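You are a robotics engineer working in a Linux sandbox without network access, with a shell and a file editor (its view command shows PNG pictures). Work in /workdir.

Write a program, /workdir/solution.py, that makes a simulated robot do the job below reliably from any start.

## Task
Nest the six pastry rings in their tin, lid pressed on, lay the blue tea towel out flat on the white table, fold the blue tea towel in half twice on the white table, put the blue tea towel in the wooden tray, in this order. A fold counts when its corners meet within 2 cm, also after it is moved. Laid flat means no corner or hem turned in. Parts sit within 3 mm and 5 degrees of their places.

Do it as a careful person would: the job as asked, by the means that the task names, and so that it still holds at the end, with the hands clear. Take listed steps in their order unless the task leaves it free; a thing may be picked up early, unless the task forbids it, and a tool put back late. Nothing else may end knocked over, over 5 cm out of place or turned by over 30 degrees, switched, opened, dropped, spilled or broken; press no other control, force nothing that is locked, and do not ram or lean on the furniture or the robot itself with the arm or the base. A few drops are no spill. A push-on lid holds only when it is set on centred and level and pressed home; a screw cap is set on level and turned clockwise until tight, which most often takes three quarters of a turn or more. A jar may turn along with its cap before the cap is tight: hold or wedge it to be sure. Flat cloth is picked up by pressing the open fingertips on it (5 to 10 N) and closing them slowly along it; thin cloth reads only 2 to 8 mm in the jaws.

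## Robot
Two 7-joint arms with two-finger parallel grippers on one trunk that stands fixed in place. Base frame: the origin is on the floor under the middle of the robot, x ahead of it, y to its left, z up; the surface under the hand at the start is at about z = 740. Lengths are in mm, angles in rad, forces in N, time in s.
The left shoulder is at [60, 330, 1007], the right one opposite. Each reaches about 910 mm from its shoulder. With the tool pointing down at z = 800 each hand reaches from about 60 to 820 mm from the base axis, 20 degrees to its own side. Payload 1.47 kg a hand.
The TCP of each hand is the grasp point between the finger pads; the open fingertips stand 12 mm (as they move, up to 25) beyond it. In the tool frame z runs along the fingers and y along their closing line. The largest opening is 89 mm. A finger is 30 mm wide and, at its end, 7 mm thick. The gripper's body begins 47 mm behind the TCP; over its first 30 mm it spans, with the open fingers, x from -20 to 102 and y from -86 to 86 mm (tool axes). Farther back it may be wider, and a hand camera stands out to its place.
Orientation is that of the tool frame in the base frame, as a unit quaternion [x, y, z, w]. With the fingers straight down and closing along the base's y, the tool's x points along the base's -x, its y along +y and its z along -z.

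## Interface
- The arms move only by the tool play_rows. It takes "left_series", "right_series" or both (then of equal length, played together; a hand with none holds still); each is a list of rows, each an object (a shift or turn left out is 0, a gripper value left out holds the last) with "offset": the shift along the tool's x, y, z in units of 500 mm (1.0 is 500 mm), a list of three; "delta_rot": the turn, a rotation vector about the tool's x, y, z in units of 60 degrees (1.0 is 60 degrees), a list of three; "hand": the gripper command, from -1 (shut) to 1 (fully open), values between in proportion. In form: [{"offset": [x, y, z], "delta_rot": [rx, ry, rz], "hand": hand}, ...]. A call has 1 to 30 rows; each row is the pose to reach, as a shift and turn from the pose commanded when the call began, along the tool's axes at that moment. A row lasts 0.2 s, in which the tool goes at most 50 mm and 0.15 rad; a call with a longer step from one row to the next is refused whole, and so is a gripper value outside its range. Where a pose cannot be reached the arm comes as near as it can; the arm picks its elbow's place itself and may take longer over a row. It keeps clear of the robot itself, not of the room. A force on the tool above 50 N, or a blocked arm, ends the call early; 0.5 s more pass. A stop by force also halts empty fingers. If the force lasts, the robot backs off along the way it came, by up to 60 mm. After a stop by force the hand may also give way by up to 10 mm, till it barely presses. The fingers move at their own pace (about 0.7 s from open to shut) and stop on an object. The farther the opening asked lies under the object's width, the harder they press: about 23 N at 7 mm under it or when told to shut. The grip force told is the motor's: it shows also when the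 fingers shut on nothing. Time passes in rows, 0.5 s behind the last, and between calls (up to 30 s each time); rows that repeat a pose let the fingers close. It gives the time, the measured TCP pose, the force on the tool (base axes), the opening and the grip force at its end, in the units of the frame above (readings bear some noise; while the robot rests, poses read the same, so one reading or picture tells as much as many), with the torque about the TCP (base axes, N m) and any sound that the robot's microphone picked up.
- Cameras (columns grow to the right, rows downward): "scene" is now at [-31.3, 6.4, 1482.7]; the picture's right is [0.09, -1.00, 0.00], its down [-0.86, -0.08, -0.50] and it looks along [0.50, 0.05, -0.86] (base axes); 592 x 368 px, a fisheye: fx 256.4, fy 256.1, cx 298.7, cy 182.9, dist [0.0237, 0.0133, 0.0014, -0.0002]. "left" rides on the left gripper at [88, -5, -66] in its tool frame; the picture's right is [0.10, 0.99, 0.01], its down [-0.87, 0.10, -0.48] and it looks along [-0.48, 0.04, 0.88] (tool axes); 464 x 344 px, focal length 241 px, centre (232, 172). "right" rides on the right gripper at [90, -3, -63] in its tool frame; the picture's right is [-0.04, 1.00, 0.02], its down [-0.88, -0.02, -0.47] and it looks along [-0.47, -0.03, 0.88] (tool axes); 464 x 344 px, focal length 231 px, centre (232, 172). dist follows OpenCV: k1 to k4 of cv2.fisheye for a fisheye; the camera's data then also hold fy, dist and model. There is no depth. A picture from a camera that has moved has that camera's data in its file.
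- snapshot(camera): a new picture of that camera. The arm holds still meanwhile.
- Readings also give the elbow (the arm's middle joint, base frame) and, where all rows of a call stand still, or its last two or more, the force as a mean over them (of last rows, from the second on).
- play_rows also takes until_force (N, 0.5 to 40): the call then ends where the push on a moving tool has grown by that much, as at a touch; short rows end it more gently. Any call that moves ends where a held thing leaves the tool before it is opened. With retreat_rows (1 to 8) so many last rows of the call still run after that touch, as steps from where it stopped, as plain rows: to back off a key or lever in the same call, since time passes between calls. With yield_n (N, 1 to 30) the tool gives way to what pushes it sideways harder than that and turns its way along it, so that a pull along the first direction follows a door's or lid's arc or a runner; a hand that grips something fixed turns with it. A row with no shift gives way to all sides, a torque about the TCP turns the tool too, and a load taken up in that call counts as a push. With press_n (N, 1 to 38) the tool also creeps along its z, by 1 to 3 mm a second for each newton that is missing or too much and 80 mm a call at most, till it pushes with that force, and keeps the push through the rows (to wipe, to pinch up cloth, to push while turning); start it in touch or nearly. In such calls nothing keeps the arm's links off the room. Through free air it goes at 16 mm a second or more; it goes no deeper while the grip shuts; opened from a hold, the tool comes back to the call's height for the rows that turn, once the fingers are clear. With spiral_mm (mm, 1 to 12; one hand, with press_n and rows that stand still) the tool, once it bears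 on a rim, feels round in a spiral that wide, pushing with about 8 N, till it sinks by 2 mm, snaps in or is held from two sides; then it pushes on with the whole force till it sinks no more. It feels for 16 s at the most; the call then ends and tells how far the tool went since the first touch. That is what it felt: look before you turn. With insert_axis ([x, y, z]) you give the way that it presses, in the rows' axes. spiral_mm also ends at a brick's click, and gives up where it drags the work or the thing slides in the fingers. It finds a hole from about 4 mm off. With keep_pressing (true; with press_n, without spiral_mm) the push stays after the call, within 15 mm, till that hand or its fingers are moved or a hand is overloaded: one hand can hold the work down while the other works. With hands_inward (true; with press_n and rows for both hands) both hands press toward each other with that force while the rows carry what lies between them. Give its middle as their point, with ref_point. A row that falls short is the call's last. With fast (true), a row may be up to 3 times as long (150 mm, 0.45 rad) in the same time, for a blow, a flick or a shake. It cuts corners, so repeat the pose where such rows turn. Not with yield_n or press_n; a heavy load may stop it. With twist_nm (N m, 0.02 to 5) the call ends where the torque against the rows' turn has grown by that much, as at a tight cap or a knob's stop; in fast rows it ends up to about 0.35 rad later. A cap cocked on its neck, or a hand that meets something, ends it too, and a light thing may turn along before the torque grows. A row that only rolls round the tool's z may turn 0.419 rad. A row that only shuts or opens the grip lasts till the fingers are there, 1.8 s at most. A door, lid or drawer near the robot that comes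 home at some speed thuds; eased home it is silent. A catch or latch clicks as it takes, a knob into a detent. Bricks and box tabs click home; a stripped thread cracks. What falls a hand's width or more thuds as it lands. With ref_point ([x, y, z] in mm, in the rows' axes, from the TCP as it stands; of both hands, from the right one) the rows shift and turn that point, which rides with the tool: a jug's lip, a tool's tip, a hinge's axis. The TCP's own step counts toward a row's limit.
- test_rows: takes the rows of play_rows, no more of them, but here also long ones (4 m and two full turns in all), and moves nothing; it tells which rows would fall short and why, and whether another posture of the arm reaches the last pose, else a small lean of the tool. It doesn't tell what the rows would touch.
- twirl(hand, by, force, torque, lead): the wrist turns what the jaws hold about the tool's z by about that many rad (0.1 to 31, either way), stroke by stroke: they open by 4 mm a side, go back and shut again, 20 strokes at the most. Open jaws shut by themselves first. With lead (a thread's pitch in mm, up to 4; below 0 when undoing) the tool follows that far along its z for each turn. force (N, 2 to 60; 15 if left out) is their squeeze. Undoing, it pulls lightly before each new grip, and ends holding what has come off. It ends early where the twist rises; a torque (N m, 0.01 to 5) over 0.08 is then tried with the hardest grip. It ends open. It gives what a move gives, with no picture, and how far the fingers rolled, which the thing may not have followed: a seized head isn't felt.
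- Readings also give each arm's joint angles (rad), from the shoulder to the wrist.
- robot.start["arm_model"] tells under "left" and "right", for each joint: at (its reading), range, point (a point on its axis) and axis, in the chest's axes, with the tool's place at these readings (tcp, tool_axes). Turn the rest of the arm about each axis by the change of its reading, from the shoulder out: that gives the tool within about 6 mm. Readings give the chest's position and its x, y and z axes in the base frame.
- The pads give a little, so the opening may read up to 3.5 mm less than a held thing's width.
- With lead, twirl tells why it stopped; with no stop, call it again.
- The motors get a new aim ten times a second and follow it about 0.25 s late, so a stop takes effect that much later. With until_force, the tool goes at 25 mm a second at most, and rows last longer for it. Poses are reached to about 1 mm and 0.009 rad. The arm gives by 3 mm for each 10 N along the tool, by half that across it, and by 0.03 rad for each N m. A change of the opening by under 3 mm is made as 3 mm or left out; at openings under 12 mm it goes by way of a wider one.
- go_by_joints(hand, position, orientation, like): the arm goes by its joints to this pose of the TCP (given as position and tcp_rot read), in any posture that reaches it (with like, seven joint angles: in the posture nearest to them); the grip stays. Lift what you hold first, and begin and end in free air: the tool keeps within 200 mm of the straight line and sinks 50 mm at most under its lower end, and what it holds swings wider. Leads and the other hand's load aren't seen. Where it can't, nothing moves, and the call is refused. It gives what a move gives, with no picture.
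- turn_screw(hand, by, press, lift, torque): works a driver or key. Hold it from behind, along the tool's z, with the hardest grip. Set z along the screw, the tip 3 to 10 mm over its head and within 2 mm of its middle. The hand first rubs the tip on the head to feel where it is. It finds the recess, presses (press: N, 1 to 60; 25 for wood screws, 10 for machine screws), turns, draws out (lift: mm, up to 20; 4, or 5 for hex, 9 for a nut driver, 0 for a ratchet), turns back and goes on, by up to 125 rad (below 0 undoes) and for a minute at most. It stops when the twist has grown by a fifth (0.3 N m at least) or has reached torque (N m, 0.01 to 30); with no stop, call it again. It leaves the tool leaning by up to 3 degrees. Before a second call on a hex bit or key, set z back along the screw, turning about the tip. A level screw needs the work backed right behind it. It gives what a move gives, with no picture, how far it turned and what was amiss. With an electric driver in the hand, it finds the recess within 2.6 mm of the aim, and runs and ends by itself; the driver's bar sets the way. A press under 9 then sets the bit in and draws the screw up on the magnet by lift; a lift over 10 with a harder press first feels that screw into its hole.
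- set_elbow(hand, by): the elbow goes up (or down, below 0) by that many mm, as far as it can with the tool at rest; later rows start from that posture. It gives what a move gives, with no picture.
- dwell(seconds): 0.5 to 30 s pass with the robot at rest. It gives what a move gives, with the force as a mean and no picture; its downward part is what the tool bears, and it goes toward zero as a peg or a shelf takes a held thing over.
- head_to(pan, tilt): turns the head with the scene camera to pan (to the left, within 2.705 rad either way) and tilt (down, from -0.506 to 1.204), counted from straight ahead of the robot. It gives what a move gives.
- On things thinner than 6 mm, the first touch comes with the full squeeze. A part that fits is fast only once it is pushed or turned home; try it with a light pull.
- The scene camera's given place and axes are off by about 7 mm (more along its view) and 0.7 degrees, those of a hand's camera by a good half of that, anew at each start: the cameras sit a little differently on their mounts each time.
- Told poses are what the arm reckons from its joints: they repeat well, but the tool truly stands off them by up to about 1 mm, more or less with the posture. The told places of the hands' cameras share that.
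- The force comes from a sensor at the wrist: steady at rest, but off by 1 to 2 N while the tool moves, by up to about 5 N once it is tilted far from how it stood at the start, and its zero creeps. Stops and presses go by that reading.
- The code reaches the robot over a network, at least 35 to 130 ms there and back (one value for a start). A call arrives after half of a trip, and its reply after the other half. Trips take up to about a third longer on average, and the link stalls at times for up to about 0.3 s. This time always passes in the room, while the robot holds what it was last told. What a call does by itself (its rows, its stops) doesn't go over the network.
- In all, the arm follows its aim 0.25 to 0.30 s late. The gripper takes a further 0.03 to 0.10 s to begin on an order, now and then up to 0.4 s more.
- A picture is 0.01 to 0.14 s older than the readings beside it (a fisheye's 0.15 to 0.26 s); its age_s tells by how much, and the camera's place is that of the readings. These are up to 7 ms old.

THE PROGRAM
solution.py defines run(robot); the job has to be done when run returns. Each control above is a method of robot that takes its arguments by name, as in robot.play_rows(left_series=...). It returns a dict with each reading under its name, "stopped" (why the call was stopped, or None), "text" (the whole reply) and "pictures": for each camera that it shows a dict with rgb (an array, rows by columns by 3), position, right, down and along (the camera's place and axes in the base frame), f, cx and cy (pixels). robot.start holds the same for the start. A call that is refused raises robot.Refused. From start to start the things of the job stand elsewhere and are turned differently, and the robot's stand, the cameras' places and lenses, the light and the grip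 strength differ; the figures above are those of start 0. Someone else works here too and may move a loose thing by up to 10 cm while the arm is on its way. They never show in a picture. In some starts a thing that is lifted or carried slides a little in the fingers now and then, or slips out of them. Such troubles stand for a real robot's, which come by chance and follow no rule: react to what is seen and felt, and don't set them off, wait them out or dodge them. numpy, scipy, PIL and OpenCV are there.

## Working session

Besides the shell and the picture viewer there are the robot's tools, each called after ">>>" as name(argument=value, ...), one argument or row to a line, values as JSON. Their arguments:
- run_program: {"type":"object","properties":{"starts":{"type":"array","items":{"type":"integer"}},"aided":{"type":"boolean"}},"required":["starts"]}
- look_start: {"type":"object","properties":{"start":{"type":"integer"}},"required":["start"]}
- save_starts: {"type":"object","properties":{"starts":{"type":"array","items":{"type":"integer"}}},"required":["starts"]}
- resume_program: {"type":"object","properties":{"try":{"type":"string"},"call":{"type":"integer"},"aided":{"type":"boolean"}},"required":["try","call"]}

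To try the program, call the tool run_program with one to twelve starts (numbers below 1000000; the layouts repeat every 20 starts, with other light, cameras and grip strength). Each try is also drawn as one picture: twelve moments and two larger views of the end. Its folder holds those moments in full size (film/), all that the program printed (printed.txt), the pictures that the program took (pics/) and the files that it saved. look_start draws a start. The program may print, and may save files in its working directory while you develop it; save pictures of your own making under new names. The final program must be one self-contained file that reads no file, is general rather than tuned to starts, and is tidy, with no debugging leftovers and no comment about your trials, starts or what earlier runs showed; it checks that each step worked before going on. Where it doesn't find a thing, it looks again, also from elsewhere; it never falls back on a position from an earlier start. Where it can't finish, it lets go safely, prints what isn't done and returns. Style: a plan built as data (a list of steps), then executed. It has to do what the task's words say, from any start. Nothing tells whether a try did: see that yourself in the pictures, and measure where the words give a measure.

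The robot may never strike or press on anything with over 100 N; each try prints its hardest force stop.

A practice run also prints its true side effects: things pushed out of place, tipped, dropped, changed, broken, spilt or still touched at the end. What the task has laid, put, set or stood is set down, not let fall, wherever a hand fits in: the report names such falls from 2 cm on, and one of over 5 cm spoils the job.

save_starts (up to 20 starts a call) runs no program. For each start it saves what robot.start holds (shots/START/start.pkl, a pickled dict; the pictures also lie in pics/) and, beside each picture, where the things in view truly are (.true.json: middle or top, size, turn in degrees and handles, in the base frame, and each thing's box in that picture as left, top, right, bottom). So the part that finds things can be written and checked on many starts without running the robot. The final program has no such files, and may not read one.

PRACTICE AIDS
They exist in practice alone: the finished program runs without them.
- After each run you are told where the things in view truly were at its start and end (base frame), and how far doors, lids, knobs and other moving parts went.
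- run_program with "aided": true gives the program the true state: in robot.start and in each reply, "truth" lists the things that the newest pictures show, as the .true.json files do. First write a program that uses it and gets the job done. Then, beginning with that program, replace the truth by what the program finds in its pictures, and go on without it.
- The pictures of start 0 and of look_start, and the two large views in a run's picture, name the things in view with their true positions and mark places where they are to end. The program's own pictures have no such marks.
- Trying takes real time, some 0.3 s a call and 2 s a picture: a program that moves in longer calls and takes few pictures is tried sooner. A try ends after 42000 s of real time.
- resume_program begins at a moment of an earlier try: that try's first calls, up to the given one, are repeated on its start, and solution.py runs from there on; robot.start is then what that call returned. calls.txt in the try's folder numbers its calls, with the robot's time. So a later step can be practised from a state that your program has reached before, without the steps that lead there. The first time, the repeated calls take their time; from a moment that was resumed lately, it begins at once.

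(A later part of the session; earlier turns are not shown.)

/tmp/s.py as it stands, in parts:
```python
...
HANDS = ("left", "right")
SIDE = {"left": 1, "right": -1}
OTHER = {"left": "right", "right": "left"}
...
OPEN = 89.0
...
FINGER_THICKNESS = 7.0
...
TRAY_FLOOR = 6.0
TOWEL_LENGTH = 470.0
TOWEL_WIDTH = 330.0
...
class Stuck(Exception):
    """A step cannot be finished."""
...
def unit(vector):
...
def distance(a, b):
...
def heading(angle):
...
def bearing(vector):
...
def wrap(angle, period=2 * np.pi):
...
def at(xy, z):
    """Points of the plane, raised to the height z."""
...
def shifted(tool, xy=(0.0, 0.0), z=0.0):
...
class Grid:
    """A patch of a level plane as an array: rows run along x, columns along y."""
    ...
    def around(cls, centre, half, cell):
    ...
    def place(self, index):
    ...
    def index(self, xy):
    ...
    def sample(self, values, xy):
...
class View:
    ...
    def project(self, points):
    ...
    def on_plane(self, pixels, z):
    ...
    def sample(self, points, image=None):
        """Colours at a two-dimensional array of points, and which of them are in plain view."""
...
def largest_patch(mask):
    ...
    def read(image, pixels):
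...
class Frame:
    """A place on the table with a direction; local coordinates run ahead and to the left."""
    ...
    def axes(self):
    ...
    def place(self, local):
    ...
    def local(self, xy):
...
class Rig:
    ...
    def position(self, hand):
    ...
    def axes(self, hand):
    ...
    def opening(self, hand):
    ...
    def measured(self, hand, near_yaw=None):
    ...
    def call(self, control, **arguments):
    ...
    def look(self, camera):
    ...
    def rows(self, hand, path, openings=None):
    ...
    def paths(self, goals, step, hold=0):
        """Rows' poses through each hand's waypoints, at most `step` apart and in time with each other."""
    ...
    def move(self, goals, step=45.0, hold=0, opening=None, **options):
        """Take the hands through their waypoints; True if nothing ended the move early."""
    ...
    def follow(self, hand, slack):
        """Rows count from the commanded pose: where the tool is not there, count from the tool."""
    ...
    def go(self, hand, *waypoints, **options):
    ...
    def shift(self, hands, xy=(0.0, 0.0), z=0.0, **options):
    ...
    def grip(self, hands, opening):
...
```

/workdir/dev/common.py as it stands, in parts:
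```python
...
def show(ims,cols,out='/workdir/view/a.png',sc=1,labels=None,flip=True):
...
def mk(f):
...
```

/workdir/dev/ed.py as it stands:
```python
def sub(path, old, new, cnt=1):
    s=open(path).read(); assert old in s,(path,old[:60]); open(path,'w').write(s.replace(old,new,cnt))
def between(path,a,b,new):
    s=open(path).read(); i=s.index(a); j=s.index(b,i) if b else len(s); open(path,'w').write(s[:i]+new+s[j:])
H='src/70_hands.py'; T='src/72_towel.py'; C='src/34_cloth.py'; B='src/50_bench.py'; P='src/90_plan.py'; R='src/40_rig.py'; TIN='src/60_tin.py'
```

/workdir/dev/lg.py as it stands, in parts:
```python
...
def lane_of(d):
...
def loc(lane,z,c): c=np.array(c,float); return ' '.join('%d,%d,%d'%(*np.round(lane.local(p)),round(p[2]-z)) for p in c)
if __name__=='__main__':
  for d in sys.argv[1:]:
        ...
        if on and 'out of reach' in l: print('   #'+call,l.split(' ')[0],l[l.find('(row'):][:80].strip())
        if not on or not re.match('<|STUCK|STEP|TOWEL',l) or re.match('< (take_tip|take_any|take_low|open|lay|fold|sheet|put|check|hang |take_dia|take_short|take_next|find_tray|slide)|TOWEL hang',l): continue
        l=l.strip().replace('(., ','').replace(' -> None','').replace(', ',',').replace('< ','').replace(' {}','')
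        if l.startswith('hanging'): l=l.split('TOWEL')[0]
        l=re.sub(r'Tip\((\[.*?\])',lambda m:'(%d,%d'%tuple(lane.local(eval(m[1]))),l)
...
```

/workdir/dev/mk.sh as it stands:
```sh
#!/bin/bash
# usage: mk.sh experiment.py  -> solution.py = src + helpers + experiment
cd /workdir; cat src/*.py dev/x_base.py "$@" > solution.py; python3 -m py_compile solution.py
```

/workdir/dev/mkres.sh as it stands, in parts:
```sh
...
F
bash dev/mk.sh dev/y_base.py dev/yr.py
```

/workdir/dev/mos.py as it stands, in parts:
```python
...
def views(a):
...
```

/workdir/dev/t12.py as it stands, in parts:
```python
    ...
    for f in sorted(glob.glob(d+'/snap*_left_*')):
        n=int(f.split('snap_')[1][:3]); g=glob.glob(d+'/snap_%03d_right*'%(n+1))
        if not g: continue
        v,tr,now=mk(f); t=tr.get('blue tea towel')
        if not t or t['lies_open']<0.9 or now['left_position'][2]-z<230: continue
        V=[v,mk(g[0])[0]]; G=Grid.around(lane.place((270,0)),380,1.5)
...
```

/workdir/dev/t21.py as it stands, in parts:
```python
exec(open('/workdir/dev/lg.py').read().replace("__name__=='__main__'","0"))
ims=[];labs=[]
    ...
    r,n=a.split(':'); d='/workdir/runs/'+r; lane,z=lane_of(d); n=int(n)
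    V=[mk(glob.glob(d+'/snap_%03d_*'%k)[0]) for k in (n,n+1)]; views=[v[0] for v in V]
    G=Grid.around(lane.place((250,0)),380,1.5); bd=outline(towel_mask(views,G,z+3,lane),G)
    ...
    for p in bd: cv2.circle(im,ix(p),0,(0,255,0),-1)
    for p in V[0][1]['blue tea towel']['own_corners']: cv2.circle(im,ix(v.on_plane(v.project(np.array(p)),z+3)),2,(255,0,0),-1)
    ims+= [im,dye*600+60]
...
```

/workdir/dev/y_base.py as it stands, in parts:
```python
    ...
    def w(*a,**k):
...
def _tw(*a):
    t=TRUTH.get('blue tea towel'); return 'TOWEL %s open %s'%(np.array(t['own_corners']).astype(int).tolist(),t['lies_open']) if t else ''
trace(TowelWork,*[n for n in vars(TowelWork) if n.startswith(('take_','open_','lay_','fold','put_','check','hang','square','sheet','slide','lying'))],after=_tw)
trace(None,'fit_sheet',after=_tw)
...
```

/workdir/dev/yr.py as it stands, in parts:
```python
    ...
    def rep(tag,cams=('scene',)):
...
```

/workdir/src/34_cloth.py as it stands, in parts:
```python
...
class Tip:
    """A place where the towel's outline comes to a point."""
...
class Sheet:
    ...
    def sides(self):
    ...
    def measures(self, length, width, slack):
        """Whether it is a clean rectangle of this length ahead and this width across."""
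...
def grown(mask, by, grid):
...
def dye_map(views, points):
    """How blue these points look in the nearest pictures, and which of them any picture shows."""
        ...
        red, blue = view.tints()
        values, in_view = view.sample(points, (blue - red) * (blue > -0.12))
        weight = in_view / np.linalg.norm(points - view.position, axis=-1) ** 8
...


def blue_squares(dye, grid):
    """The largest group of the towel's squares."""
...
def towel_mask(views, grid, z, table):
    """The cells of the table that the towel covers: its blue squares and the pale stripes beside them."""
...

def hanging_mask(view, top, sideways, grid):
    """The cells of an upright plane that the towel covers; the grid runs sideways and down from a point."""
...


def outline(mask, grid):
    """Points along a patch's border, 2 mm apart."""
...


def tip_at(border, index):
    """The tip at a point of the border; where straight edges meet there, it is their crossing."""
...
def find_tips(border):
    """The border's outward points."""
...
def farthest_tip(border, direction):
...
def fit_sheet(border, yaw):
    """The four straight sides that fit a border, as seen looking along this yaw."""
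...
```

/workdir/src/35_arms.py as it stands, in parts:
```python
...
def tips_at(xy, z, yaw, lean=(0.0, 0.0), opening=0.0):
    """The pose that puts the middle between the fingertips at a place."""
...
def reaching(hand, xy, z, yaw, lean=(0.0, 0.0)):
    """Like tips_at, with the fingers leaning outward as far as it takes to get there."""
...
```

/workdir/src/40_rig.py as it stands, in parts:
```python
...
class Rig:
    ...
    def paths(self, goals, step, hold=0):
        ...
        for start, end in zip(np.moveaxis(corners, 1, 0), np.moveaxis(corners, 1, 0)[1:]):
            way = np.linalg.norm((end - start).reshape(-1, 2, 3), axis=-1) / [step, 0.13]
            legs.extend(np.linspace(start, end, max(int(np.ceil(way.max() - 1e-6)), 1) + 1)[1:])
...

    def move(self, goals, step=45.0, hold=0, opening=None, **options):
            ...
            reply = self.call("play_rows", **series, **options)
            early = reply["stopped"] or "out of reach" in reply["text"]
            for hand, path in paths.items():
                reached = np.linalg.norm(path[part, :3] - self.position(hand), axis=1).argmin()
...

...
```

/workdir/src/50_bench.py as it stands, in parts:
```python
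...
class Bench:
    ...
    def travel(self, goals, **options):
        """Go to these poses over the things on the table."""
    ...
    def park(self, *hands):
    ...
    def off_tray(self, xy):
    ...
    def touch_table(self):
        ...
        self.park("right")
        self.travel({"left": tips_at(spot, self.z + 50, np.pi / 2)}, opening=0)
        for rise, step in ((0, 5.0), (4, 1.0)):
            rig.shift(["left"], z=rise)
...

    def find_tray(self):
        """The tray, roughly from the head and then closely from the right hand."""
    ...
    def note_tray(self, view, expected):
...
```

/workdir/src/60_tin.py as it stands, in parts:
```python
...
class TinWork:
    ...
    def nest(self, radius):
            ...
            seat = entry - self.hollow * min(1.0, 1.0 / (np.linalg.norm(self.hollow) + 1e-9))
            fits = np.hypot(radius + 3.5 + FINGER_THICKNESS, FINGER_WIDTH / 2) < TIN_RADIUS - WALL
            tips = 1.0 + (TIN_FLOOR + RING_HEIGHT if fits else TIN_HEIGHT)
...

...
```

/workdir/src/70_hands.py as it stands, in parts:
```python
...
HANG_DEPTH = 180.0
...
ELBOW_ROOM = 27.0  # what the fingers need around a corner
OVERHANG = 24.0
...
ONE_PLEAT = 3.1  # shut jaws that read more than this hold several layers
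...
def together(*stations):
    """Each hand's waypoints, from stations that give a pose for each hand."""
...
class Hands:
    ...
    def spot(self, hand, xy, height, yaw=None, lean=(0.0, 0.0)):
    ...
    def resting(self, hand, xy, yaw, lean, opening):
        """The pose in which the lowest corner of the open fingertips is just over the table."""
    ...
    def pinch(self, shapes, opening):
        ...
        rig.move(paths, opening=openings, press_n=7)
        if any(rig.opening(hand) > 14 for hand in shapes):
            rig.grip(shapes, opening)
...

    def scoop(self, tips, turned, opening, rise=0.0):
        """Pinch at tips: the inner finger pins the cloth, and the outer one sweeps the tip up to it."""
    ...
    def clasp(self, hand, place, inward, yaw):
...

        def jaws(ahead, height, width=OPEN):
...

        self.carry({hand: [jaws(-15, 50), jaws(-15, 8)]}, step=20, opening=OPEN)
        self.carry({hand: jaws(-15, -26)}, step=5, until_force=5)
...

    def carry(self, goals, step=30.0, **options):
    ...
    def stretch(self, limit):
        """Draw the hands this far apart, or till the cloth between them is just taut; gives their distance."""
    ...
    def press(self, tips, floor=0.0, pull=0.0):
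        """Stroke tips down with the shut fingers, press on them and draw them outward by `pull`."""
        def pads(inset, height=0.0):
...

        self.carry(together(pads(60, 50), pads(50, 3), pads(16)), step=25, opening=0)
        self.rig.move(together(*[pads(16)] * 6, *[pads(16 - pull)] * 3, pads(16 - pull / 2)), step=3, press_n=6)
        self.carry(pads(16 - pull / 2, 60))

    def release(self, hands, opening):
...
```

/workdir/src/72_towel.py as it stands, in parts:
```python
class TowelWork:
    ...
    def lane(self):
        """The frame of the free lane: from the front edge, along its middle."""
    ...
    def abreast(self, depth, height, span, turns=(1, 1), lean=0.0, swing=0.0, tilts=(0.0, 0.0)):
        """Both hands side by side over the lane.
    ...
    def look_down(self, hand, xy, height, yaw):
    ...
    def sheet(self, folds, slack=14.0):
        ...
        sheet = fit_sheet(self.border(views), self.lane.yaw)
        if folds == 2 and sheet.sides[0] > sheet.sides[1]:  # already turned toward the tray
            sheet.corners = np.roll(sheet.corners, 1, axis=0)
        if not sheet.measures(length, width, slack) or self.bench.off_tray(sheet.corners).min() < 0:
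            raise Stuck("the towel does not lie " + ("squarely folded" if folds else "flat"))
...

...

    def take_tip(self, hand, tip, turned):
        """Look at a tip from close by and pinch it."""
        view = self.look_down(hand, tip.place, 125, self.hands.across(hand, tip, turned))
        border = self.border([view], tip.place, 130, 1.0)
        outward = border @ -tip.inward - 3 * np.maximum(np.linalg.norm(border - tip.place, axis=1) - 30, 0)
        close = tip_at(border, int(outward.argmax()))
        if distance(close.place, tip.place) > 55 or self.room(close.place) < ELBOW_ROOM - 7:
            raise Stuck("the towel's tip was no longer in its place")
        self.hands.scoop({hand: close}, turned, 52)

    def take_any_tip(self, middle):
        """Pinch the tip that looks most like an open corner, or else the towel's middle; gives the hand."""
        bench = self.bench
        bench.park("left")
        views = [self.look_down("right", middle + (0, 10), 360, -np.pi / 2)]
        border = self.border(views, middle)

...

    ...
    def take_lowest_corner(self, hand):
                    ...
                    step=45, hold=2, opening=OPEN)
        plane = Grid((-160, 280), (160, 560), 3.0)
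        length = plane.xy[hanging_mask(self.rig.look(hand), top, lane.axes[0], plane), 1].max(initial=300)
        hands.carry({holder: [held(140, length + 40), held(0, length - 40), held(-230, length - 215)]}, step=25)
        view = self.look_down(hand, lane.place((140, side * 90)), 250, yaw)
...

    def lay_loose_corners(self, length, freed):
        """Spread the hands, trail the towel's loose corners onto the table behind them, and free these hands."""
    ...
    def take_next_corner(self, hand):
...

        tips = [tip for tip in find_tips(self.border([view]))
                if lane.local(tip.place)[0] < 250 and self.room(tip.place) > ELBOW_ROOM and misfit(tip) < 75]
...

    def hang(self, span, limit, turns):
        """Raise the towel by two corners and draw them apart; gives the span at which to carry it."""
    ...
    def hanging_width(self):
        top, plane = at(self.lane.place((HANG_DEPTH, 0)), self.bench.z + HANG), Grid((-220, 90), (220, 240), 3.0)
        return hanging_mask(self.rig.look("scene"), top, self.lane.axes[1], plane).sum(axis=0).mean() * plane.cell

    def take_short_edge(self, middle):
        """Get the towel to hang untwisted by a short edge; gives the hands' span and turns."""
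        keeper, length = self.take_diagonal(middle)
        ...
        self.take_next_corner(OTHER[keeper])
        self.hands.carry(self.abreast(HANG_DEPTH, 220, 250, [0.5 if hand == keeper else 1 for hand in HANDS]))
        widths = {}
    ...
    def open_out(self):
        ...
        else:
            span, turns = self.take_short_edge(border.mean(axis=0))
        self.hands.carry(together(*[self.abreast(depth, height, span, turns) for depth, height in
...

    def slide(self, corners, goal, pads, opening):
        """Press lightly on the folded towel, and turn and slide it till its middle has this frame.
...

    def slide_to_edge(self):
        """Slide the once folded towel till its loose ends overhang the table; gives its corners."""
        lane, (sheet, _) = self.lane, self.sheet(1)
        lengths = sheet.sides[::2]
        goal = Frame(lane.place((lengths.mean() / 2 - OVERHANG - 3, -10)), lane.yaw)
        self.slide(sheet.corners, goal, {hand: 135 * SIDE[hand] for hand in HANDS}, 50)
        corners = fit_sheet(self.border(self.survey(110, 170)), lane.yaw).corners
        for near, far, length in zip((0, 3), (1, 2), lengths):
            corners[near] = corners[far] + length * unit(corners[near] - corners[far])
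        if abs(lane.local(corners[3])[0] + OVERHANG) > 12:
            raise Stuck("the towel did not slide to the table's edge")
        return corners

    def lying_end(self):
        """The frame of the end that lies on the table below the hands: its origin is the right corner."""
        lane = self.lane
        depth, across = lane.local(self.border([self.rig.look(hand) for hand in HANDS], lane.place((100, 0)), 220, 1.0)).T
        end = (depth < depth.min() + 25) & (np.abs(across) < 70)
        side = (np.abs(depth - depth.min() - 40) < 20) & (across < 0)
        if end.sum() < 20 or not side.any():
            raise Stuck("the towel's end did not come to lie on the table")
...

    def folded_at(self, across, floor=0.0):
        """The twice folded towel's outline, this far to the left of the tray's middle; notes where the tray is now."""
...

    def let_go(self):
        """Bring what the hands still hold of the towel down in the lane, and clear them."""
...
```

View /workdir/view/a.png

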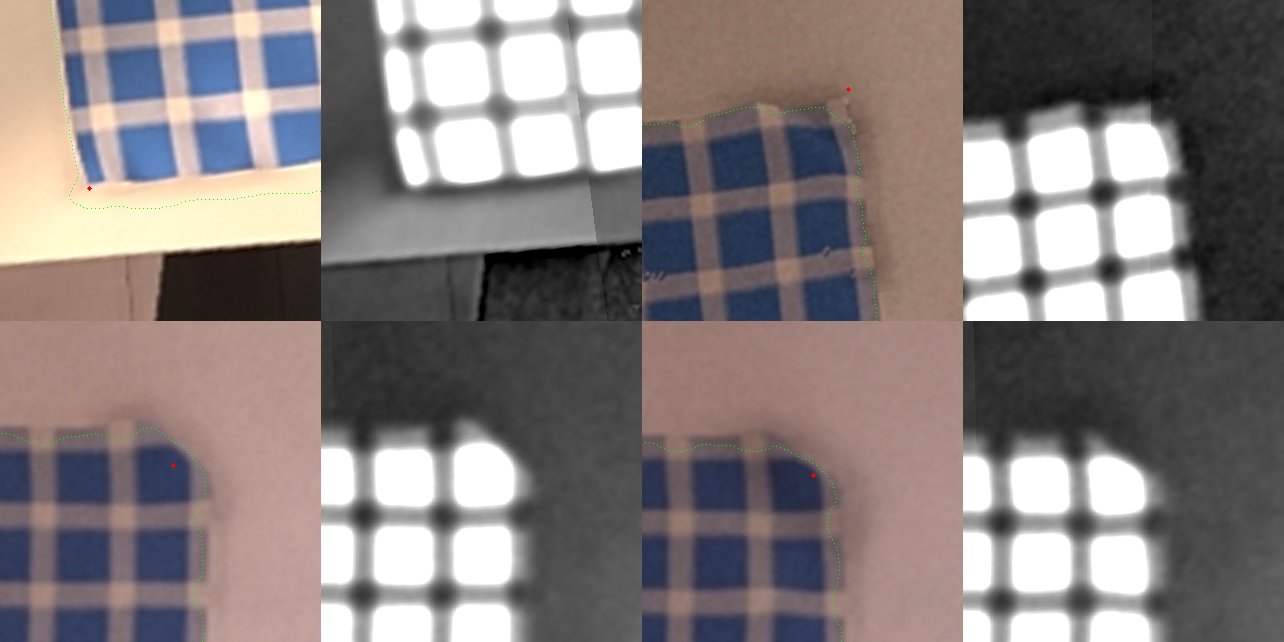

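```bash
cd /workdir && cat > /tmp/e1.py <<'E'
exec(open('dev/ed.py').read())
sub(C,'(blue - red) * (blue > -0.12))','(blue - red) * (blue > -0.12) * (view.rgb[..., 0] < 250))')
E
python3 /tmp/e1.py; cat > dev/t22.py <<'E'
exec(open('/workdir/dev/lg.py').read().replace("__name__=='__main__'","0"))
ims=[];labs=[];last=None
for f in sorted(glob.glob('/workdir/runs/0[456]*/snap*left_*')):
    if not re.search('sheet|after_lay|lay_flat|survey|fold.pkl|square',f): continue
    d=f.rsplit('/',1)[0]; n=int(f.split('snap_')[1][:3]); g=glob.glob(d+'/snap_%03d_right*'%(n+1))
    try: lane,z=lane_of(d)
    except Exception: continue
    if not g or lane is None: continue
    (v0,tr,now),(v1,_,_)=mk(f),mk(g[0]); t=tr.get('blue tea towel')
    if not t or t['lies_open']<0.95 or now['left_position'][2]-z<200: continue
    true=np.array(t['own_corners'])
    if last is not None and np.abs(true-last).max()<2: continue
    last=true; views=[v0,v1]
    G=Grid.around(lane.place((250,0)),380,1.5); sh=fit_sheet(outline(towel_mask(views,G,z+3,lane),G),lane.yaw)
    for i in range(4):
        tip=sh.tip(i); g=Grid.around(tip.place,110,0.75); dye=dye_map(views,at(g.xy,z+3))[0]*(lane.local(g.xy)[...,0]>0)
        sq=blue_squares(dye,g); m=~grown(~grown(sq,14,g),14,g); bd=outline(m,g)
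        k=int(np.argmax(bd@-tip.inward)); t2=tip_at(bd,k); bl=(bd[k]-t2.place)@tip.inward
        p=true[np.linalg.norm(true[:,:2]-tip.place,axis=1).argmin()]
        F=Frame(tip.place,bearing(-tip.inward)+np.pi/4); gg=Grid((-60,-15),(15,60),0.75)
        v=views[0 if i>1 else 1]; im=v.sample(at(F.place(gg.xy),z+3))[0]; im=np.clip(im*190/np.percentile(im,90),0,255).astype(np.uint8).copy()
        cv2.circle(im,tuple(int(x) for x in gg.index(F.local(v.on_plane(v.project(p),z+3)))[::-1]),2,(255,0,0),-1)
        ims.append(im); labs.append('%.1f z%d'%(bl,p[2]-z))
print(len(ims)); show(ims,12,labels=labs)
E
python3 dev/t22.py
```

```text
44
```

View /workdir/view/a.png

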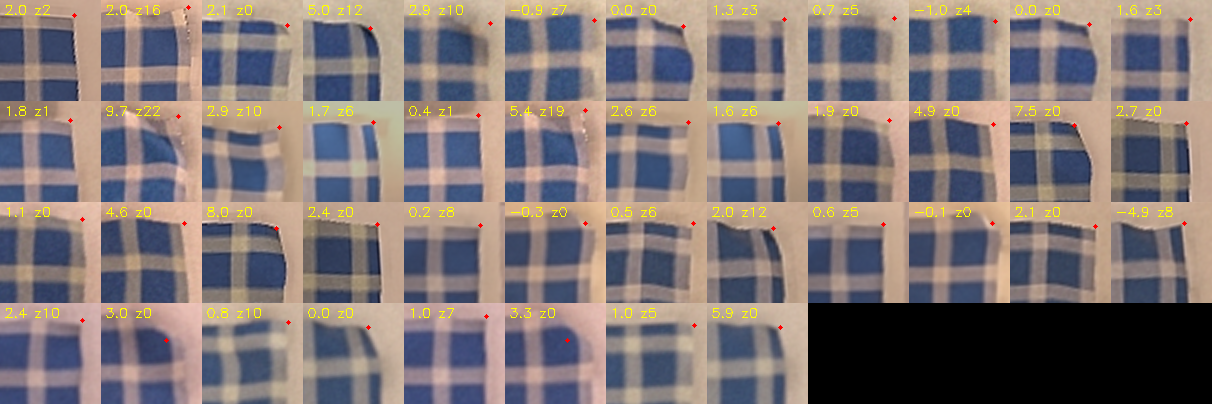

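```bash
cd /workdir && cp -r src src_bak065 && cat > /tmp/e1.py <<'E'
exec(open('dev/ed.py').read())
# press
sub(H,'''        """Stroke tips down with the shut fingers, press on them and draw them outward by `pull`."""''',
'''        """Stroke tips flat with the shut fingers, press on them and draw them outward by `pull`.

        The stroke goes inward first, which opens a tip that points down, then outward over one that stands up.
        """''')
sub(H,'''        self.carry(together(pads(60, 50), pads(50, 3), pads(16)), step=25, opening=0)
''','''        self.carry(together(pads(28, 55), pads(28, 20)), step=25, opening=0)
        self.carry(together(pads(48, 1), pads(48, 1), pads(16, 1)), step=10)
''')
sub(H,'rig.opening(hand) > 14 for','rig.opening(hand) > 18 for')
# hanging length
sub(T,'''        plane = Grid((-160, 280), (160, 560), 3.0)
        length = plane.xy[hanging_mask(self.rig.look(hand), top, lane.axes[0], plane), 1].max(initial=300)
''','''        plane = Grid((-160, 200), (160, 550), 2.0)
        squares = blue_squares(hanging_dye(self.rig.look(hand), top, lane.axes[0], plane), plane)
        length = plane.xy[squares, 1].max(initial=280) + 12
''')
between(C,'def hanging_mask(','def outline(','''def hanging_dye(view, top, sideways, grid):
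    """How blue an upright plane looks; the grid runs sideways and down from a point."""
    return dye_map([view], top + grid.xy @ [at(sideways, 0), (0, 0, -1)])[0]


''')
sub(T,'''        return hanging_mask(self.rig.look("scene"), top, self.lane.axes[1], plane).sum(axis=0).mean() * plane.cell
''','''        dye = ndimage.uniform_filter(hanging_dye(self.rig.look("scene"), top, self.lane.axes[1], plane), 5)
        mask = largest_patch(ndimage.grey_closing(dye, 7) > max(0.15, 0.3 * np.percentile(dye, 99)))
        return mask.sum(axis=0).mean() * plane.cell
''')
between(T,'    def take_tip(','    def take_any_tip(','''    def take_tip(self, hand, tip, turned):
        """Look at a tip from close by and pinch it; if it stays down, reach lower with the outer finger."""
        for rise in (0.0, 3.5):
            view = self.look_down(hand, tip.place, 125, self.hands.across(hand, tip, turned))
            border = self.border([view], tip.place, 130, 1.0)
            outward = border @ -tip.inward - 3 * np.maximum(np.linalg.norm(border - tip.place, axis=1) - 30, 0)
            close = tip_at(border, int(outward.argmax()))
            if distance(close.place, tip.place) > 55 or self.room(close.place) < ELBOW_ROOM - 7:
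                raise Stuck("the towel's tip was no longer in its place")
            with suppress(Stuck):
                return self.hands.scoop({hand: close}, turned, 52, rise)
            self.hands.release([hand], 52)
        raise Stuck("the towel's tip did not come up")

''')
between(T,'    def lay_loose_corners(','    def hang(','''    def open_tips(self, camera):
        """The tips that lie free in front of the hands."""
        return [tip for tip in find_tips(self.border([camera]))
                if self.lane.local(tip.place)[0] < 260 and self.room(tip.place) > ELBOW_ROOM]

    def lay_loose_corners(self, length):
        """Spread the hands and trail the towel's loose corners onto the table behind them.

        The hand next to the uppermost corner keeps its hold and is given; the other one lets go.
        """
        hands, lane = self.hands, self.lane

        def ridge(depth, height, span):
            return {hand: hands.spot(hand, lane.place((depth, SIDE[hand] * span / 2 - 15)), height) for hand in HANDS}

        hands.carry(ridge(90, 350, hands.span()))
        span = hands.stretch(min(length - 15, 480))
        hands.carry(together(ridge(20, 350, span), ridge(100, 270, span), ridge(350, 125, span)), step=25)
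        tips = [lane.local(tip.place) for tip in self.open_tips(self.rig.look("scene"))]
        keeper = HANDS[int(min(tips, key=tuple)[1] < -15)] if tips else min(HANDS, key=self.rig.opening)
        self.lay_down(OTHER[keeper])
        return keeper

    def lay_down(self, hand):
        """Lay one hand's part of the towel down at the back, and raise the hand."""
        hands, place = self.hands, self.lane.place((330, 145 * SIDE[hand] - 15))
        hands.carry({hand: hands.spot(hand, place, 40)})
        hands.release([hand], 50)
        hands.carry({hand: hands.spot(hand, place, 180)}, step=45)

    def take_next_corner(self, hand):
        """Pinch the loose corner that shares a short edge with the other hand's; False if it does not show."""
        lane, held = self.lane, self.hands.tips(OTHER[hand])
        view = self.look_down(hand, lane.place((160, -40 * SIDE[hand])), 250, lane.yaw + SIDE[hand] * np.pi)

        def misfit(tip):
            return abs(distance(at(tip.place, self.bench.z), held) - TOWEL_WIDTH + 45) + 100 * abs(tip.angle - np.pi / 2)

        tips = [tip for tip in self.open_tips(view) if misfit(tip) < 75]
        if tips:
            self.take_tip(hand, min(tips, key=misfit), 1)
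        return bool(tips)

    def take_short_edge(self, middle):
        """Pass the towel from hand to hand till they have the corners of a short edge; gives the hand that had its first."""
        keeper = self.take_any_tip(middle)
        for _ in range(7):
            length = self.take_lowest_corner(OTHER[keeper])
            if length > TOWEL_LENGTH - 20:
                keeper = self.lay_loose_corners(length)
                if not self.take_next_corner(OTHER[keeper]):
                    continue
                if self.rig.opening(keeper) < ONE_PLEAT:
                    return keeper
            keeper = OTHER[keeper]
            self.hands.carry({keeper: self.hands.spot(keeper, self.lane.place((160, 70 * SIDE[keeper])), 110)})
            self.lay_down(OTHER[keeper])
        raise Stuck("no short edge of the towel was found")

''')
sub(T,'def open_tips(self, camera):','def open_tips(self, view):'); sub(T,'self.border([camera])','self.border([view])')
between(T,'''    def take_short_edge(self, middle):
        """Get the''','''        self.hands.carry(self.abreast(HANG_DEPTH, 220''','''    def untwist(self, keeper):
        """Turn the hand whose corner was not seen till the towel hangs wide; gives the hands' span and turns."""
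''')
sub(T,'self.take_short_edge(border.mean(axis=0))','self.untwist(self.take_short_edge(border.mean(axis=0)))')
# folds
sub(T,'''        if folds == 2 and sheet.sides[0] > sheet.sides[1]:  # already turned toward the tray
            sheet.corners = np.roll(sheet.corners, 1, axis=0)
''','''        for near, far in ((0, 1), (3, 2)):
            side = sheet.corners[near] - sheet.corners[far]
            if folds == 1 and self.lane.local(sheet.corners[near])[0] < 5 and np.linalg.norm(side) > length - 2 * OVERHANG:
                sheet.corners[near] = sheet.corners[far] + (length - 2) * unit(side)
''')
between(T,'    def slide(','    def lying_end(','''    def slide_to_edge(self):
        """Press lightly on the once folded towel and slide it till its loose ends overhang the table; gives its corners."""
        hands, lane = self.hands, self.lane

        def pressing(frame, height=2.0):
            return {hand: shifted(hands.resting(hand, frame.place((-35, 135 * SIDE[hand])), frame.yaw + SIDE[hand] * np.pi / 2,
                                                (0.0, 0.0), 40), z=height) for hand in HANDS}

        for _ in range(4):
            corners = self.sheet(1, 20)[0].corners
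            if np.abs(lane.local(corners[[0, 3]])[:, 0] + OVERHANG).max() < 9:
                return corners
            start = Frame(corners.mean(axis=0), bearing([-1, 1, 1, -1] @ corners))
            goal = Frame(lane.place((TOWEL_LENGTH / 4 - OVERHANG - 3, -10)), lane.yaw)
            hands.carry(together(pressing(start, 60), pressing(start)), opening=40)
            self.rig.move(together(*[pressing(start)] * 6, pressing(goal)), step=12, press_n=4.5)
            self.rig.shift(HANDS, z=60)
        raise Stuck("the towel did not slide to the table's edge")

''')
between(T,'    def folded_at(','    def let_go(','''    def in_tray(self):
        """The towel's outline in the tray."""
        bench, tray = self.bench, self.bench.tray
        bench.travel({"right": reaching("right", tray.place((0, 70)), bench.z + 230, tray.yaw - np.pi / 2)}, hold=1, opening=OPEN)
        view = self.rig.look("right")
        bench.note_tray(view, tray)
        return fit_sheet(self.border([view], tray.origin, 260, height=TRAY_FLOOR + 5), tray.yaw)

    def put_away(self):
        """Take the folded towel by the middle of its crease, swing it round and draw it over the tray's side."""
        bench, hands = self.bench, self.hands
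        bench.find_tray()
        _, right, left, _ = self.sheet(2)[0].corners
        bench.park("left")
        tray, start = bench.tray, Frame((left + right) / 2, bearing(left - right) - np.pi / 2)
        hands.scoop({"right": Tip(start.origin, -start.axes[0], np.pi)}, 1, 56, 4.0)

        def held(middle, yaw, height, lean):
            return hands.spot("right", middle + 45 * heading(yaw), height, yaw - np.pi / 2, lean * heading(yaw))

        inward = tray.yaw - np.pi / 2
        swing = [held(middle, yaw, 95, 0.2) for middle, yaw in
                 zip(np.linspace(start.place((-95, 0)), tray.place((0, 215)), 6), np.linspace(start.yaw, inward, 6))]
        draw = [held(tray.place((0, across)), inward, height, lean)
                for across, height, lean in ((125, 91, 0.2), (75, 76, 0.2), (30, 56, 0.3), (0, 24, 0.4))]
        hands.carry({"right": swing + draw}, step=10)
        hands.release(["right"], 30)
        self.rig.shift(["right"], z=35, opening=60)

    def check_put_away(self):
        sheet = self.in_tray()
        if not sheet.measures(TOWEL_LENGTH / 2, TOWEL_WIDTH / 2, 16) or self.bench.off_tray(sheet.corners).max() > 0:
            raise Stuck("the towel does not lie folded in the tray")

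''')
# tolerance for small shortfalls
sub(R,'''            early = reply["stopped"] or "out of reach" in reply["text"]
''','''            short = max(distance(path[part[-1], :3], self.position(hand)) for hand, path in paths.items())
            early = reply["stopped"] or ("out of reach" in reply["text"] and short > 6)
''')
sub(H,'[jaws(-15, 50), jaws(-15, 8)]','[jaws(-15, 30), jaws(-15, 8)]')
sub(TIN,'radius + 3.5 + FINGER_THICKNESS','radius + 6 + FINGER_THICKNESS')
sub(B,'tips_at(spot, self.z + 50, np.pi / 2)','tips_at(spot, self.z + 30, np.pi / 2)'); sub(B,'((0, 5.0), (4, 1.0))','((0, 2.5), (4, 1.0))')
sub('dev/y_base.py',"'sheet','slide','lying'","'sheet','slide','lying','untw'")
sub('dev/lg.py',"take_tip|take_any|take_low|open|lay|","take_tip|take_any|open_out|lay_fl|lay_down|")
sub('dev/lg.py',"|take_next|","|")
sub('dev/lg.py',"if l.startswith('hanging')","if l.startswith(('hanging','take_low','take_next','open_tips','untw'))")
E
python3 /tmp/e1.py; grep -n "lay_flat\|snap 6[5-9]" runs/065_start45/log.txt | cut -c1-100;  grep -A3 "out of reach" runs/065_start35/log.txt | cut -c1-400
```

```text
380:  #256 snap 65 scene
386:< lay_flat (.) -> None TOWEL [[866, 1, 741], [844, -310, 731], [392, -314, 741], [402, 7, 731]] 
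387:  #261 snap 66 left
388:  #262 snap 67 right
389:TOWEL lay_flat [[866, 1, 741], [844, -310, 731], [392, -314, 741], [402, 7, 731]] open 0.99 top 
391:  #264 snap 68 left
392:  #265 snap 69 right
right hand out of reach, approached as far as the arm can: row 4 (row 4: the arm would meet the other arm; short by 4.0 mm and 0.052 rad)
right joints allow a turn about the tool's z of: [0.0, -3.665]
  ('r', [213.5, 118.0, 814.9], [-0.5, -0.3, 0.4], 88.8)
STUCK an arm did not get to its place
```

```bash
cd /workdir && cat > /tmp/e1.py <<'E'
exec(open('dev/ed.py').read())
between(R,'    def move(','    def follow(','''    def move(self, goals, step=45.0, hold=0, opening=None, **options):
        """Take the hands through their waypoints; True unless they were stopped or fell well short."""
        paths = self.paths(goals, step, hold)
        rest = np.arange(len(next(iter(paths.values()))))
        openings = None if opening is None else np.broadcast_to(opening, len(rest))
        while len(rest):
            part = rest[:30]
            series = {f"{hand}_series": self.rows(hand, path[part], None if opening is None else openings[part])
                      for hand, path in paths.items()}
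            reply = self.call("play_rows", **series, **options)
            early = reply["stopped"] or "out of reach" in reply["text"]
            misses = np.max([self.off(hand, path[part]) for hand, path in paths.items()], axis=0)
            last = misses.argmin() if early else len(part) - 1
            for hand, path in paths.items():
                self.aim[hand] = path[part[last]].copy()
                self.follow(hand, 0.0 if early else 2.5)
            if reply["stopped"] or (early and misses[last] > 12):
                return False
            rest = rest[last + 1:]
        return True

    def off(self, hand, tools):
        """How far the hand is from each of these poses; a turn counts as the way of a point 100 mm out."""
        gaps = tools - self.measured(hand)
        return np.linalg.norm(np.hstack([gaps[:, :3], 100 * wrap(gaps[:, 3:])]), axis=1)

''')
E
python3 /tmp/e1.py; cat > dev/z18.py <<'E'
def exp(b,w):
    for f in (w.square_up,w.fold,w.fold_again,w.put_away,w.check_put_away):
        f(); rep(f.__name__,('right',))
E
bash dev/mkx.sh runs/065_start45 dev/z18.py
```

```text
(no output)
```

>>> resume_program(
  try="065_start45",
  call=260,
  aided=true,
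)

```text
start 45: the program ran to its end; ended at 672 s after 100 calls; force stops 0; side effects: none; picture: runs/066_start45/film.png
truly, at the start (base frame, mm): smallest pastry ring middle [494.0, -46.0, 745.0], turned -124.0 degrees; very small pastry ring middle [404.0, -17.0, 745.0], turned 89.0 degrees; small pastry ring middle [413.0, -287.0, 745.0], turned -68.0 degrees; medium pastry ring middle [441.0, -185.0, 745.0], turned -72.0 degrees; large pastry ring middle [603.0, 31.0, 745.0], turned 87.0 degrees; largest pastry ring middle [478.0, -303.0, 745.0], turned -103.0 degrees; tin lid middle [455.0, 276.0, 744.0], turned -19.0 degrees; blue tea towel middle [604.0, -164.0, 755.0], its own corners [[694.0, -71.0, 731.0], [698.0, -166.0, 731.0], [481.0, -225.0, 731.0], [682.0, -138.0, 763.0]], 18% lying open; white table top [734.0, 210.0, 730.0], turned -94.0 degrees; linen tray top [579.0, -485.0, 736.0], turned -92.0 degrees; wooden tray middle [579.0, -485.0, 745.0], turned -92.0 degrees; ring tin middle [637.0, 119.0, 749.0], turned -105.0 degrees; green t-shirt middle [639.0, 398.0, 759.0], its own corners (two of the hem, then the upper outer ends) [[686.0, 336.0, 732.0], [601.0, 380.0, 731.0], [707.0, 452.0, 731.0], [687.0, 411.0, 767.0]], the middle of its top edge [678.0, 420.0, 759.0], 22% lying open
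truly, at the end (base frame, mm): tin lid middle [641.0, 121.0, 774.0], turned -20.0 degrees; blue tea towel middle [580.0, -458.0, 741.0], its own corners [[471.0, -378.0, 748.0], [493.0, -385.0, 741.0], [470.0, -375.0, 741.0], [478.0, -382.0, 753.0]], 25% lying open; white table top [734.0, 210.0, 730.0], turned -94.0 degrees; linen tray top [579.0, -485.0, 736.0], turned -92.0 degrees; wooden tray middle [579.0, -485.0, 745.0], turned -92.0 degrees
w #35 s8 509,156,5 504,-158,0 57,-204,7 37,126,0 0.0/0.0
w #47 s11 96,171,0 112,-145,10 93,-166,19 94,162,1 
w #80 s18 72,-142,1 88,-119,2 74,-141,0 71,-140,6 0.0
w #97 s23 128,-254,17 151,-259,10 127,-251,10 136,-257,22 
w #100 s25 128,-254,17 151,-259,10 127,-251,10 136,-257,22
```

```bash
cd /workdir; python3 dev/lg.py runs/066_start45 | cut -c1-170
```

```text
== runs/066_start45
s3 fit_sheet 41,-196 505,-166 494,157 28,137 sides[465,323,466,333] flaw14.9) T 492,156,10 495,-156,0 45,-195,10 29,126,0 open 0.99
s3 press {L:(494,156 to-137 a1.57),R:(40,-196 to43 a1.57)}) (0,0)
s3 press {L:(27,137 to-47 a1.57),R:(505,-166 to133 a1.57)}) (0,0)
s5 fit_sheet 46,-197 510,-169 497,159 27,136 sides[465,327,469,332] flaw10.0) T 499,157,6 496,-155,0 48,-200,7 28,129,0 open 1.0
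s5 press {L:(496,158 to-137 a1.57),R:(45,-196 to44 a1.57)}) (0,0)
s5 press {L:(27,136 to-47 a1.57),R:(510,-168 to133 a1.57)}) (0,0)
s7 fit_sheet 49,-198 515,-171 500,159 31,132 sides[466,329,469,331] flaw10.1) T 503,157,6 501,-156,0 52,-203,7 31,127,0 open 1.0
s7 press {L:(499,158 to-137 a1.57),R:(49,-198 to44 a1.57)}) (0,0)
s7 press {L:(31,132 to-46 a1.57),R:(514,-170 to134 a1.57)}) (0,0)
s7 square_up (.) T 509,156,5 504,-158,0 57,-204,7 37,126,0 open 1.0
s10 fit_sheet 54,-200 521,-172 506,159 37,131 sides[466,330,469,331] flaw10.3) T 509,156,5 504,-158,0 57,-204,7 37,126,0 open 1.0
s10 gather (2.30,2.30)
s13 fit_sheet 90,-166 320,-166 327,165 92,171 sides[230,330,234,336] flaw8.9) T 96,171,0 112,-145,10 93,-166,19 94,162,1 open 0.52
s15 fit_sheet 3,-177 208,-176 213,157 1,157 sides[205,332,211,333] flaw5.6) T -11,157,-14 -2,-157,9 -21,-178,14 -20,148,-8 open 0.52
s15 clasp R,[356.2,42.0],[-0.1,-1.0],-3.22) (88.30,4.40)
s15 scoop {L:(212,156 to-139 a1.57)},1.50,46,1.50) (3.20,3.90)
s17 lying_end (.) -> F(82,-138 -4.0) T 325,-87,159 107,-118,2 103,-142,0 326,-86,164 open 0.39
s17 press {R:(81,-138 to36 a1.57)}) (69.90,0)
s22 fit_sheet 64,-142 237,-161 257,78 88,97 sides[174,238,170,240] flaw13.0) T 72,-142,1 88,-119,2 74,-141,0 71,-140,6 open 0.26
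s22 scoop {R:(247,-41 to171 a3.14)},1,56,4) (88.80,14)
s24 fit_sheet 134,-412 360,-408 360,-241 126,-254 sides[225,166,233,159] flaw5.4) T 128,-253,17 151,-258,10 127,-250,10 136,-256,22 open 0.25
```

```bash
cd /workdir && cat > dev/t23.py <<'E'
exec(open('/workdir/dev/lg.py').read().replace("__name__=='__main__'","0"))
ims=[];labs=[]
for a in sys.argv[1:]:
    r,n=a.split(':'); d=glob.glob('/workdir/runs/'+r.replace('_','_start'))[0]; lane,z=lane_of(d); n=int(n)
    V=[mk(glob.glob(d+'/snap_%03d_*'%k)[0]) for k in (n,n+1)]; views=[v[0] for v in V]
    G=Grid.around(lane.place((250,0)),380,1.5); bd=outline(towel_mask(views,G,z+3,lane),G)
    for v,s in zip(views,(1,-1)):
        tip=farthest_tip(bd,(1,s)@lane.axes); g=Grid.around(tip.place+35*tip.inward,55,0.5)
        im=v.sample(at(g.xy,z+3))[0]; im=np.clip(im*190/np.percentile(im,90),0,255).astype(np.uint8).copy()
        ix=lambda p:tuple(int(round(x)) for x in g.index(p)[::-1])
        cv2.circle(im,ix(tip.place),2,(0,255,0),-1); C=np.array(V[0][1]['blue tea towel']['own_corners']); p=C[np.linalg.norm(C[:,:2]-tip.place,axis=1).argmin()]
        cv2.circle(im,ix(v.on_plane(v.project(p),z+3)),2,(255,0,0),-1); ims.append(im); labs.append(a+' z%d'%(p[2]-z))
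show(ims,6,labels=labs)
E
python3 dev/t23.py 065_45:63 065_31:74 065_32:68 065_35:63 066_45:2 066_45:9; grep -A12 "snap 64 " runs/065_start45/log.txt | grep play | cut -c1-170
```

```text
  #250 play 10  t=429 real 6.0    ('l', [649.5, 27.9, 758.0], [0.1, -0.1, -0.4], 43.9) ('r', [621.4, -273.0, 757.8], [0.3, 0.1, -0.1], 43.9)
  #251 play 14 {'press_n': 7} t=432 real 18.0    ('l', [636.1, 13.6, 756.1], [1.5, 0.6, 7.3], 1.6) ('r', [609.8, -256.7, 756.3], [0.5, -0.7, 7.8], 2.3)
  #252 play 1  t=434 real 9.0    ('l', [630.0, 12.7, 773.2], [0.2, -0.5, -0.2], 1.6) ('r', [603.6, -255.8, 773.9], [0.1, 0.1, -0.2], 2.3)
  #253 play 16  t=438 real 26.7    ('l', [545.8, 7.8, 1238.7], [-0.1, -0.4, -0.7], 1.6) ('r', [531.2, -261.3, 1239.5], [-0.1, 0.4, -0.2], 2.3)
  #254 play 6 {'until_force': 1.3} t=440 real 10.9 l changed by as much as was asked; the commanded pose now lies on the    ('l', [547.2, 20.9, 1239.0], [0.4, -1.5, -0.9]
  #255 play 1  t=441 real 4.8    ('l', [547.3, 18.0, 1238.0], [0.0, -0.3, -0.4], 1.6) ('r', [530.4, -271.8, 1239.4], [0.2, 0.0, -0.3], 2.3)
```

View /workdir/view/a.png

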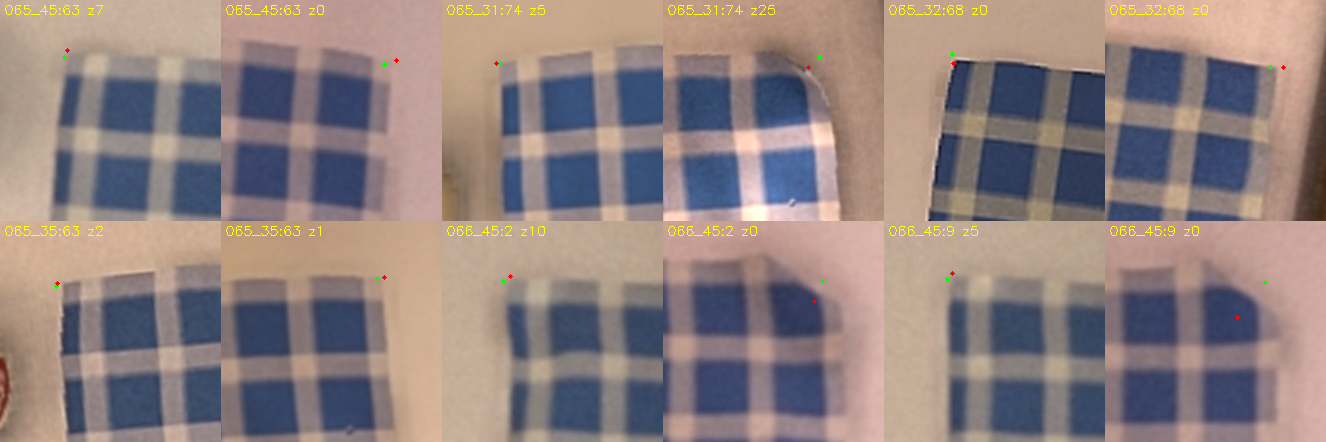

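```bash
cd /workdir && cat > dev/z19.py <<'E'
def exp(b,w):
    rig,hands,lane=b.rig,w.hands,w.lane
    tip=w.sheet(0,30)[0].tip(1)
    def pad(inset,h=0.0): return {'right':shifted(hands.resting('right',tip.place+inset*tip.inward,hands.across('right',tip),(0,0),0),z=h)}
    yaw=lane.yaw+1.5*np.pi
    hands.carry({'left':hands.spot('left',lane.place((500,10)),45,yaw,0.55*heading(yaw)),**pad(28,55)},step=45,opening=OPEN)
    rig.grip(['right'],0); rep('before',('left',))
    for p in ((24,22),(32,10),(40,0),(30,0),(18,0)):
        hands.carry(pad(*p),step=8); rep('p%d_%d'%p,('left',))
    rig.move(pad(18),hold=10,press_n=10); rep('pressed',('left',))
    hands.carry(pad(18,50),step=8); rep('up',('left',))
E
bash dev/mkx.sh runs/065_start45 dev/z19.py
```

```text
(no output)
```

>>> resume_program(
  try="065_start45",
  call=260,
  aided=true,
)

```text
start 45: the program ran to its end; ended at 462 s after 7 calls; force stops 0; side effects: none; picture: runs/067_start45/film.png
truly, at the start (base frame, mm): smallest pastry ring middle [494.0, -46.0, 745.0], turned -124.0 degrees; very small pastry ring middle [404.0, -17.0, 745.0], turned 89.0 degrees; small pastry ring middle [413.0, -287.0, 745.0], turned -68.0 degrees; medium pastry ring middle [441.0, -185.0, 745.0], turned -72.0 degrees; large pastry ring middle [603.0, 31.0, 745.0], turned 87.0 degrees; largest pastry ring middle [478.0, -303.0, 745.0], turned -103.0 degrees; tin lid middle [455.0, 276.0, 744.0], turned -19.0 degrees; blue tea towel middle [604.0, -164.0, 755.0], its own corners [[694.0, -71.0, 731.0], [698.0, -166.0, 731.0], [481.0, -225.0, 731.0], [682.0, -138.0, 763.0]], 18% lying open; white table top [734.0, 210.0, 730.0], turned -94.0 degrees; linen tray top [579.0, -485.0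, 736.0], turned -92.0 degrees; wooden tray middle [579.0, -485.0, 745.0], turned -92.0 degrees; ring tin middle [637.0, 119.0, 749.0], turned -105.0 degrees; green t-shirt middle [639.0, 398.0, 759.0], its own corners (two of the hem, then the upper outer ends) [[686.0, 336.0, 732.0], [601.0, 380.0, 731.0], [707.0, 452.0, 731.0], [687.0, 411.0, 767.0]], the middle of its top edge [678.0, 420.0, 759.0], 22% lying open
truly, at the end (base frame, mm): tin lid middle [641.0, 121.0, 774.0], turned -20.0 degrees; blue tea towel middle [631.0, -157.0, 732.0], its own corners [[866.0, 1.0, 741.0], [844.0, -310.0, 731.0], [392.0, -314.0, 741.0], [402.0, 7.0, 731.0]], 99% lying open; white table top [734.0, 210.0, 730.0], turned -94.0 degrees; linen tray top [579.0, -485.0, 736.0], turned -92.0 degrees; ring tin middle [641.0, 121.0, 749.0], turned -106.0 degrees; wooden tray middle [579.0, -485.0, 745.0], turned -92.0 degrees
STUCK the robot refused: row 1 steps farther than a row can; nothing moved
stuck #6 s4 492,156,10 495,-156,0 45,-195,10 29,126,0
```

```bash
cd /workdir && cat > dev/crop.py <<'E'
# crop.py "(depth,across,h)" halfpx scale cols files...
exec(open('/workdir/dev/lg.py').read().replace("__name__=='__main__'","0"))
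p=eval(sys.argv[1]); h=int(sys.argv[2]); ims=[];labs=[]
for f in sys.argv[5:]:
    lane,z=lane_of(f.rsplit('/',1)[0]); v,tr,now=mk(f); u=v.project(at(lane.place(p[:2]),z+p[2]))
    im=cv2.getRectSubPix(v.rgb,(2*h,int(1.4*h)),tuple(map(float,u))); ims.append(im*190/np.percentile(im,90)); labs.append(f.split('snap_')[1][:-4])
show(ims,int(sys.argv[4]),labels=labs,sc=float(sys.argv[3]))
E
python3 dev/crop.py "(490,-150,15)" 60 3 4 runs/067_start45/snap_0{04,05,06,07,08,09,10,11}*
```

```text
Traceback (most recent call last):
  File "/workdir/dev/crop.py", line 5, in <module>
    lane,z=lane_of(f.rsplit('/',1)[0]); v,tr,now=mk(f); u=v.project(at(lane.place(p[:2]),z+p[2]))
                                                 ~~^^^
  File "<string>", line 28, in mk
FileNotFoundError: [Errno 2] No such file or directory: 'runs/067_start45/snap_005*'
```

View /workdir/view/a.png

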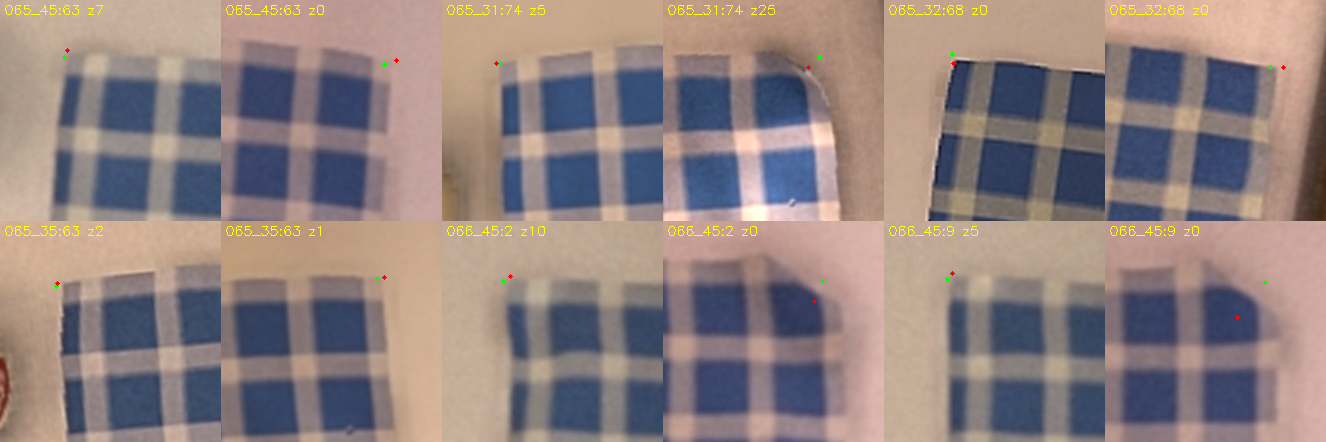

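```bash
cd /workdir && sed -i 's|/ \[step, 0.13\]|/ [step, 0.12]|' src/40_rig.py && bash dev/mkx.sh runs/065_start45 dev/z19.py; rm view/a.png
```

```text
(no output)
```

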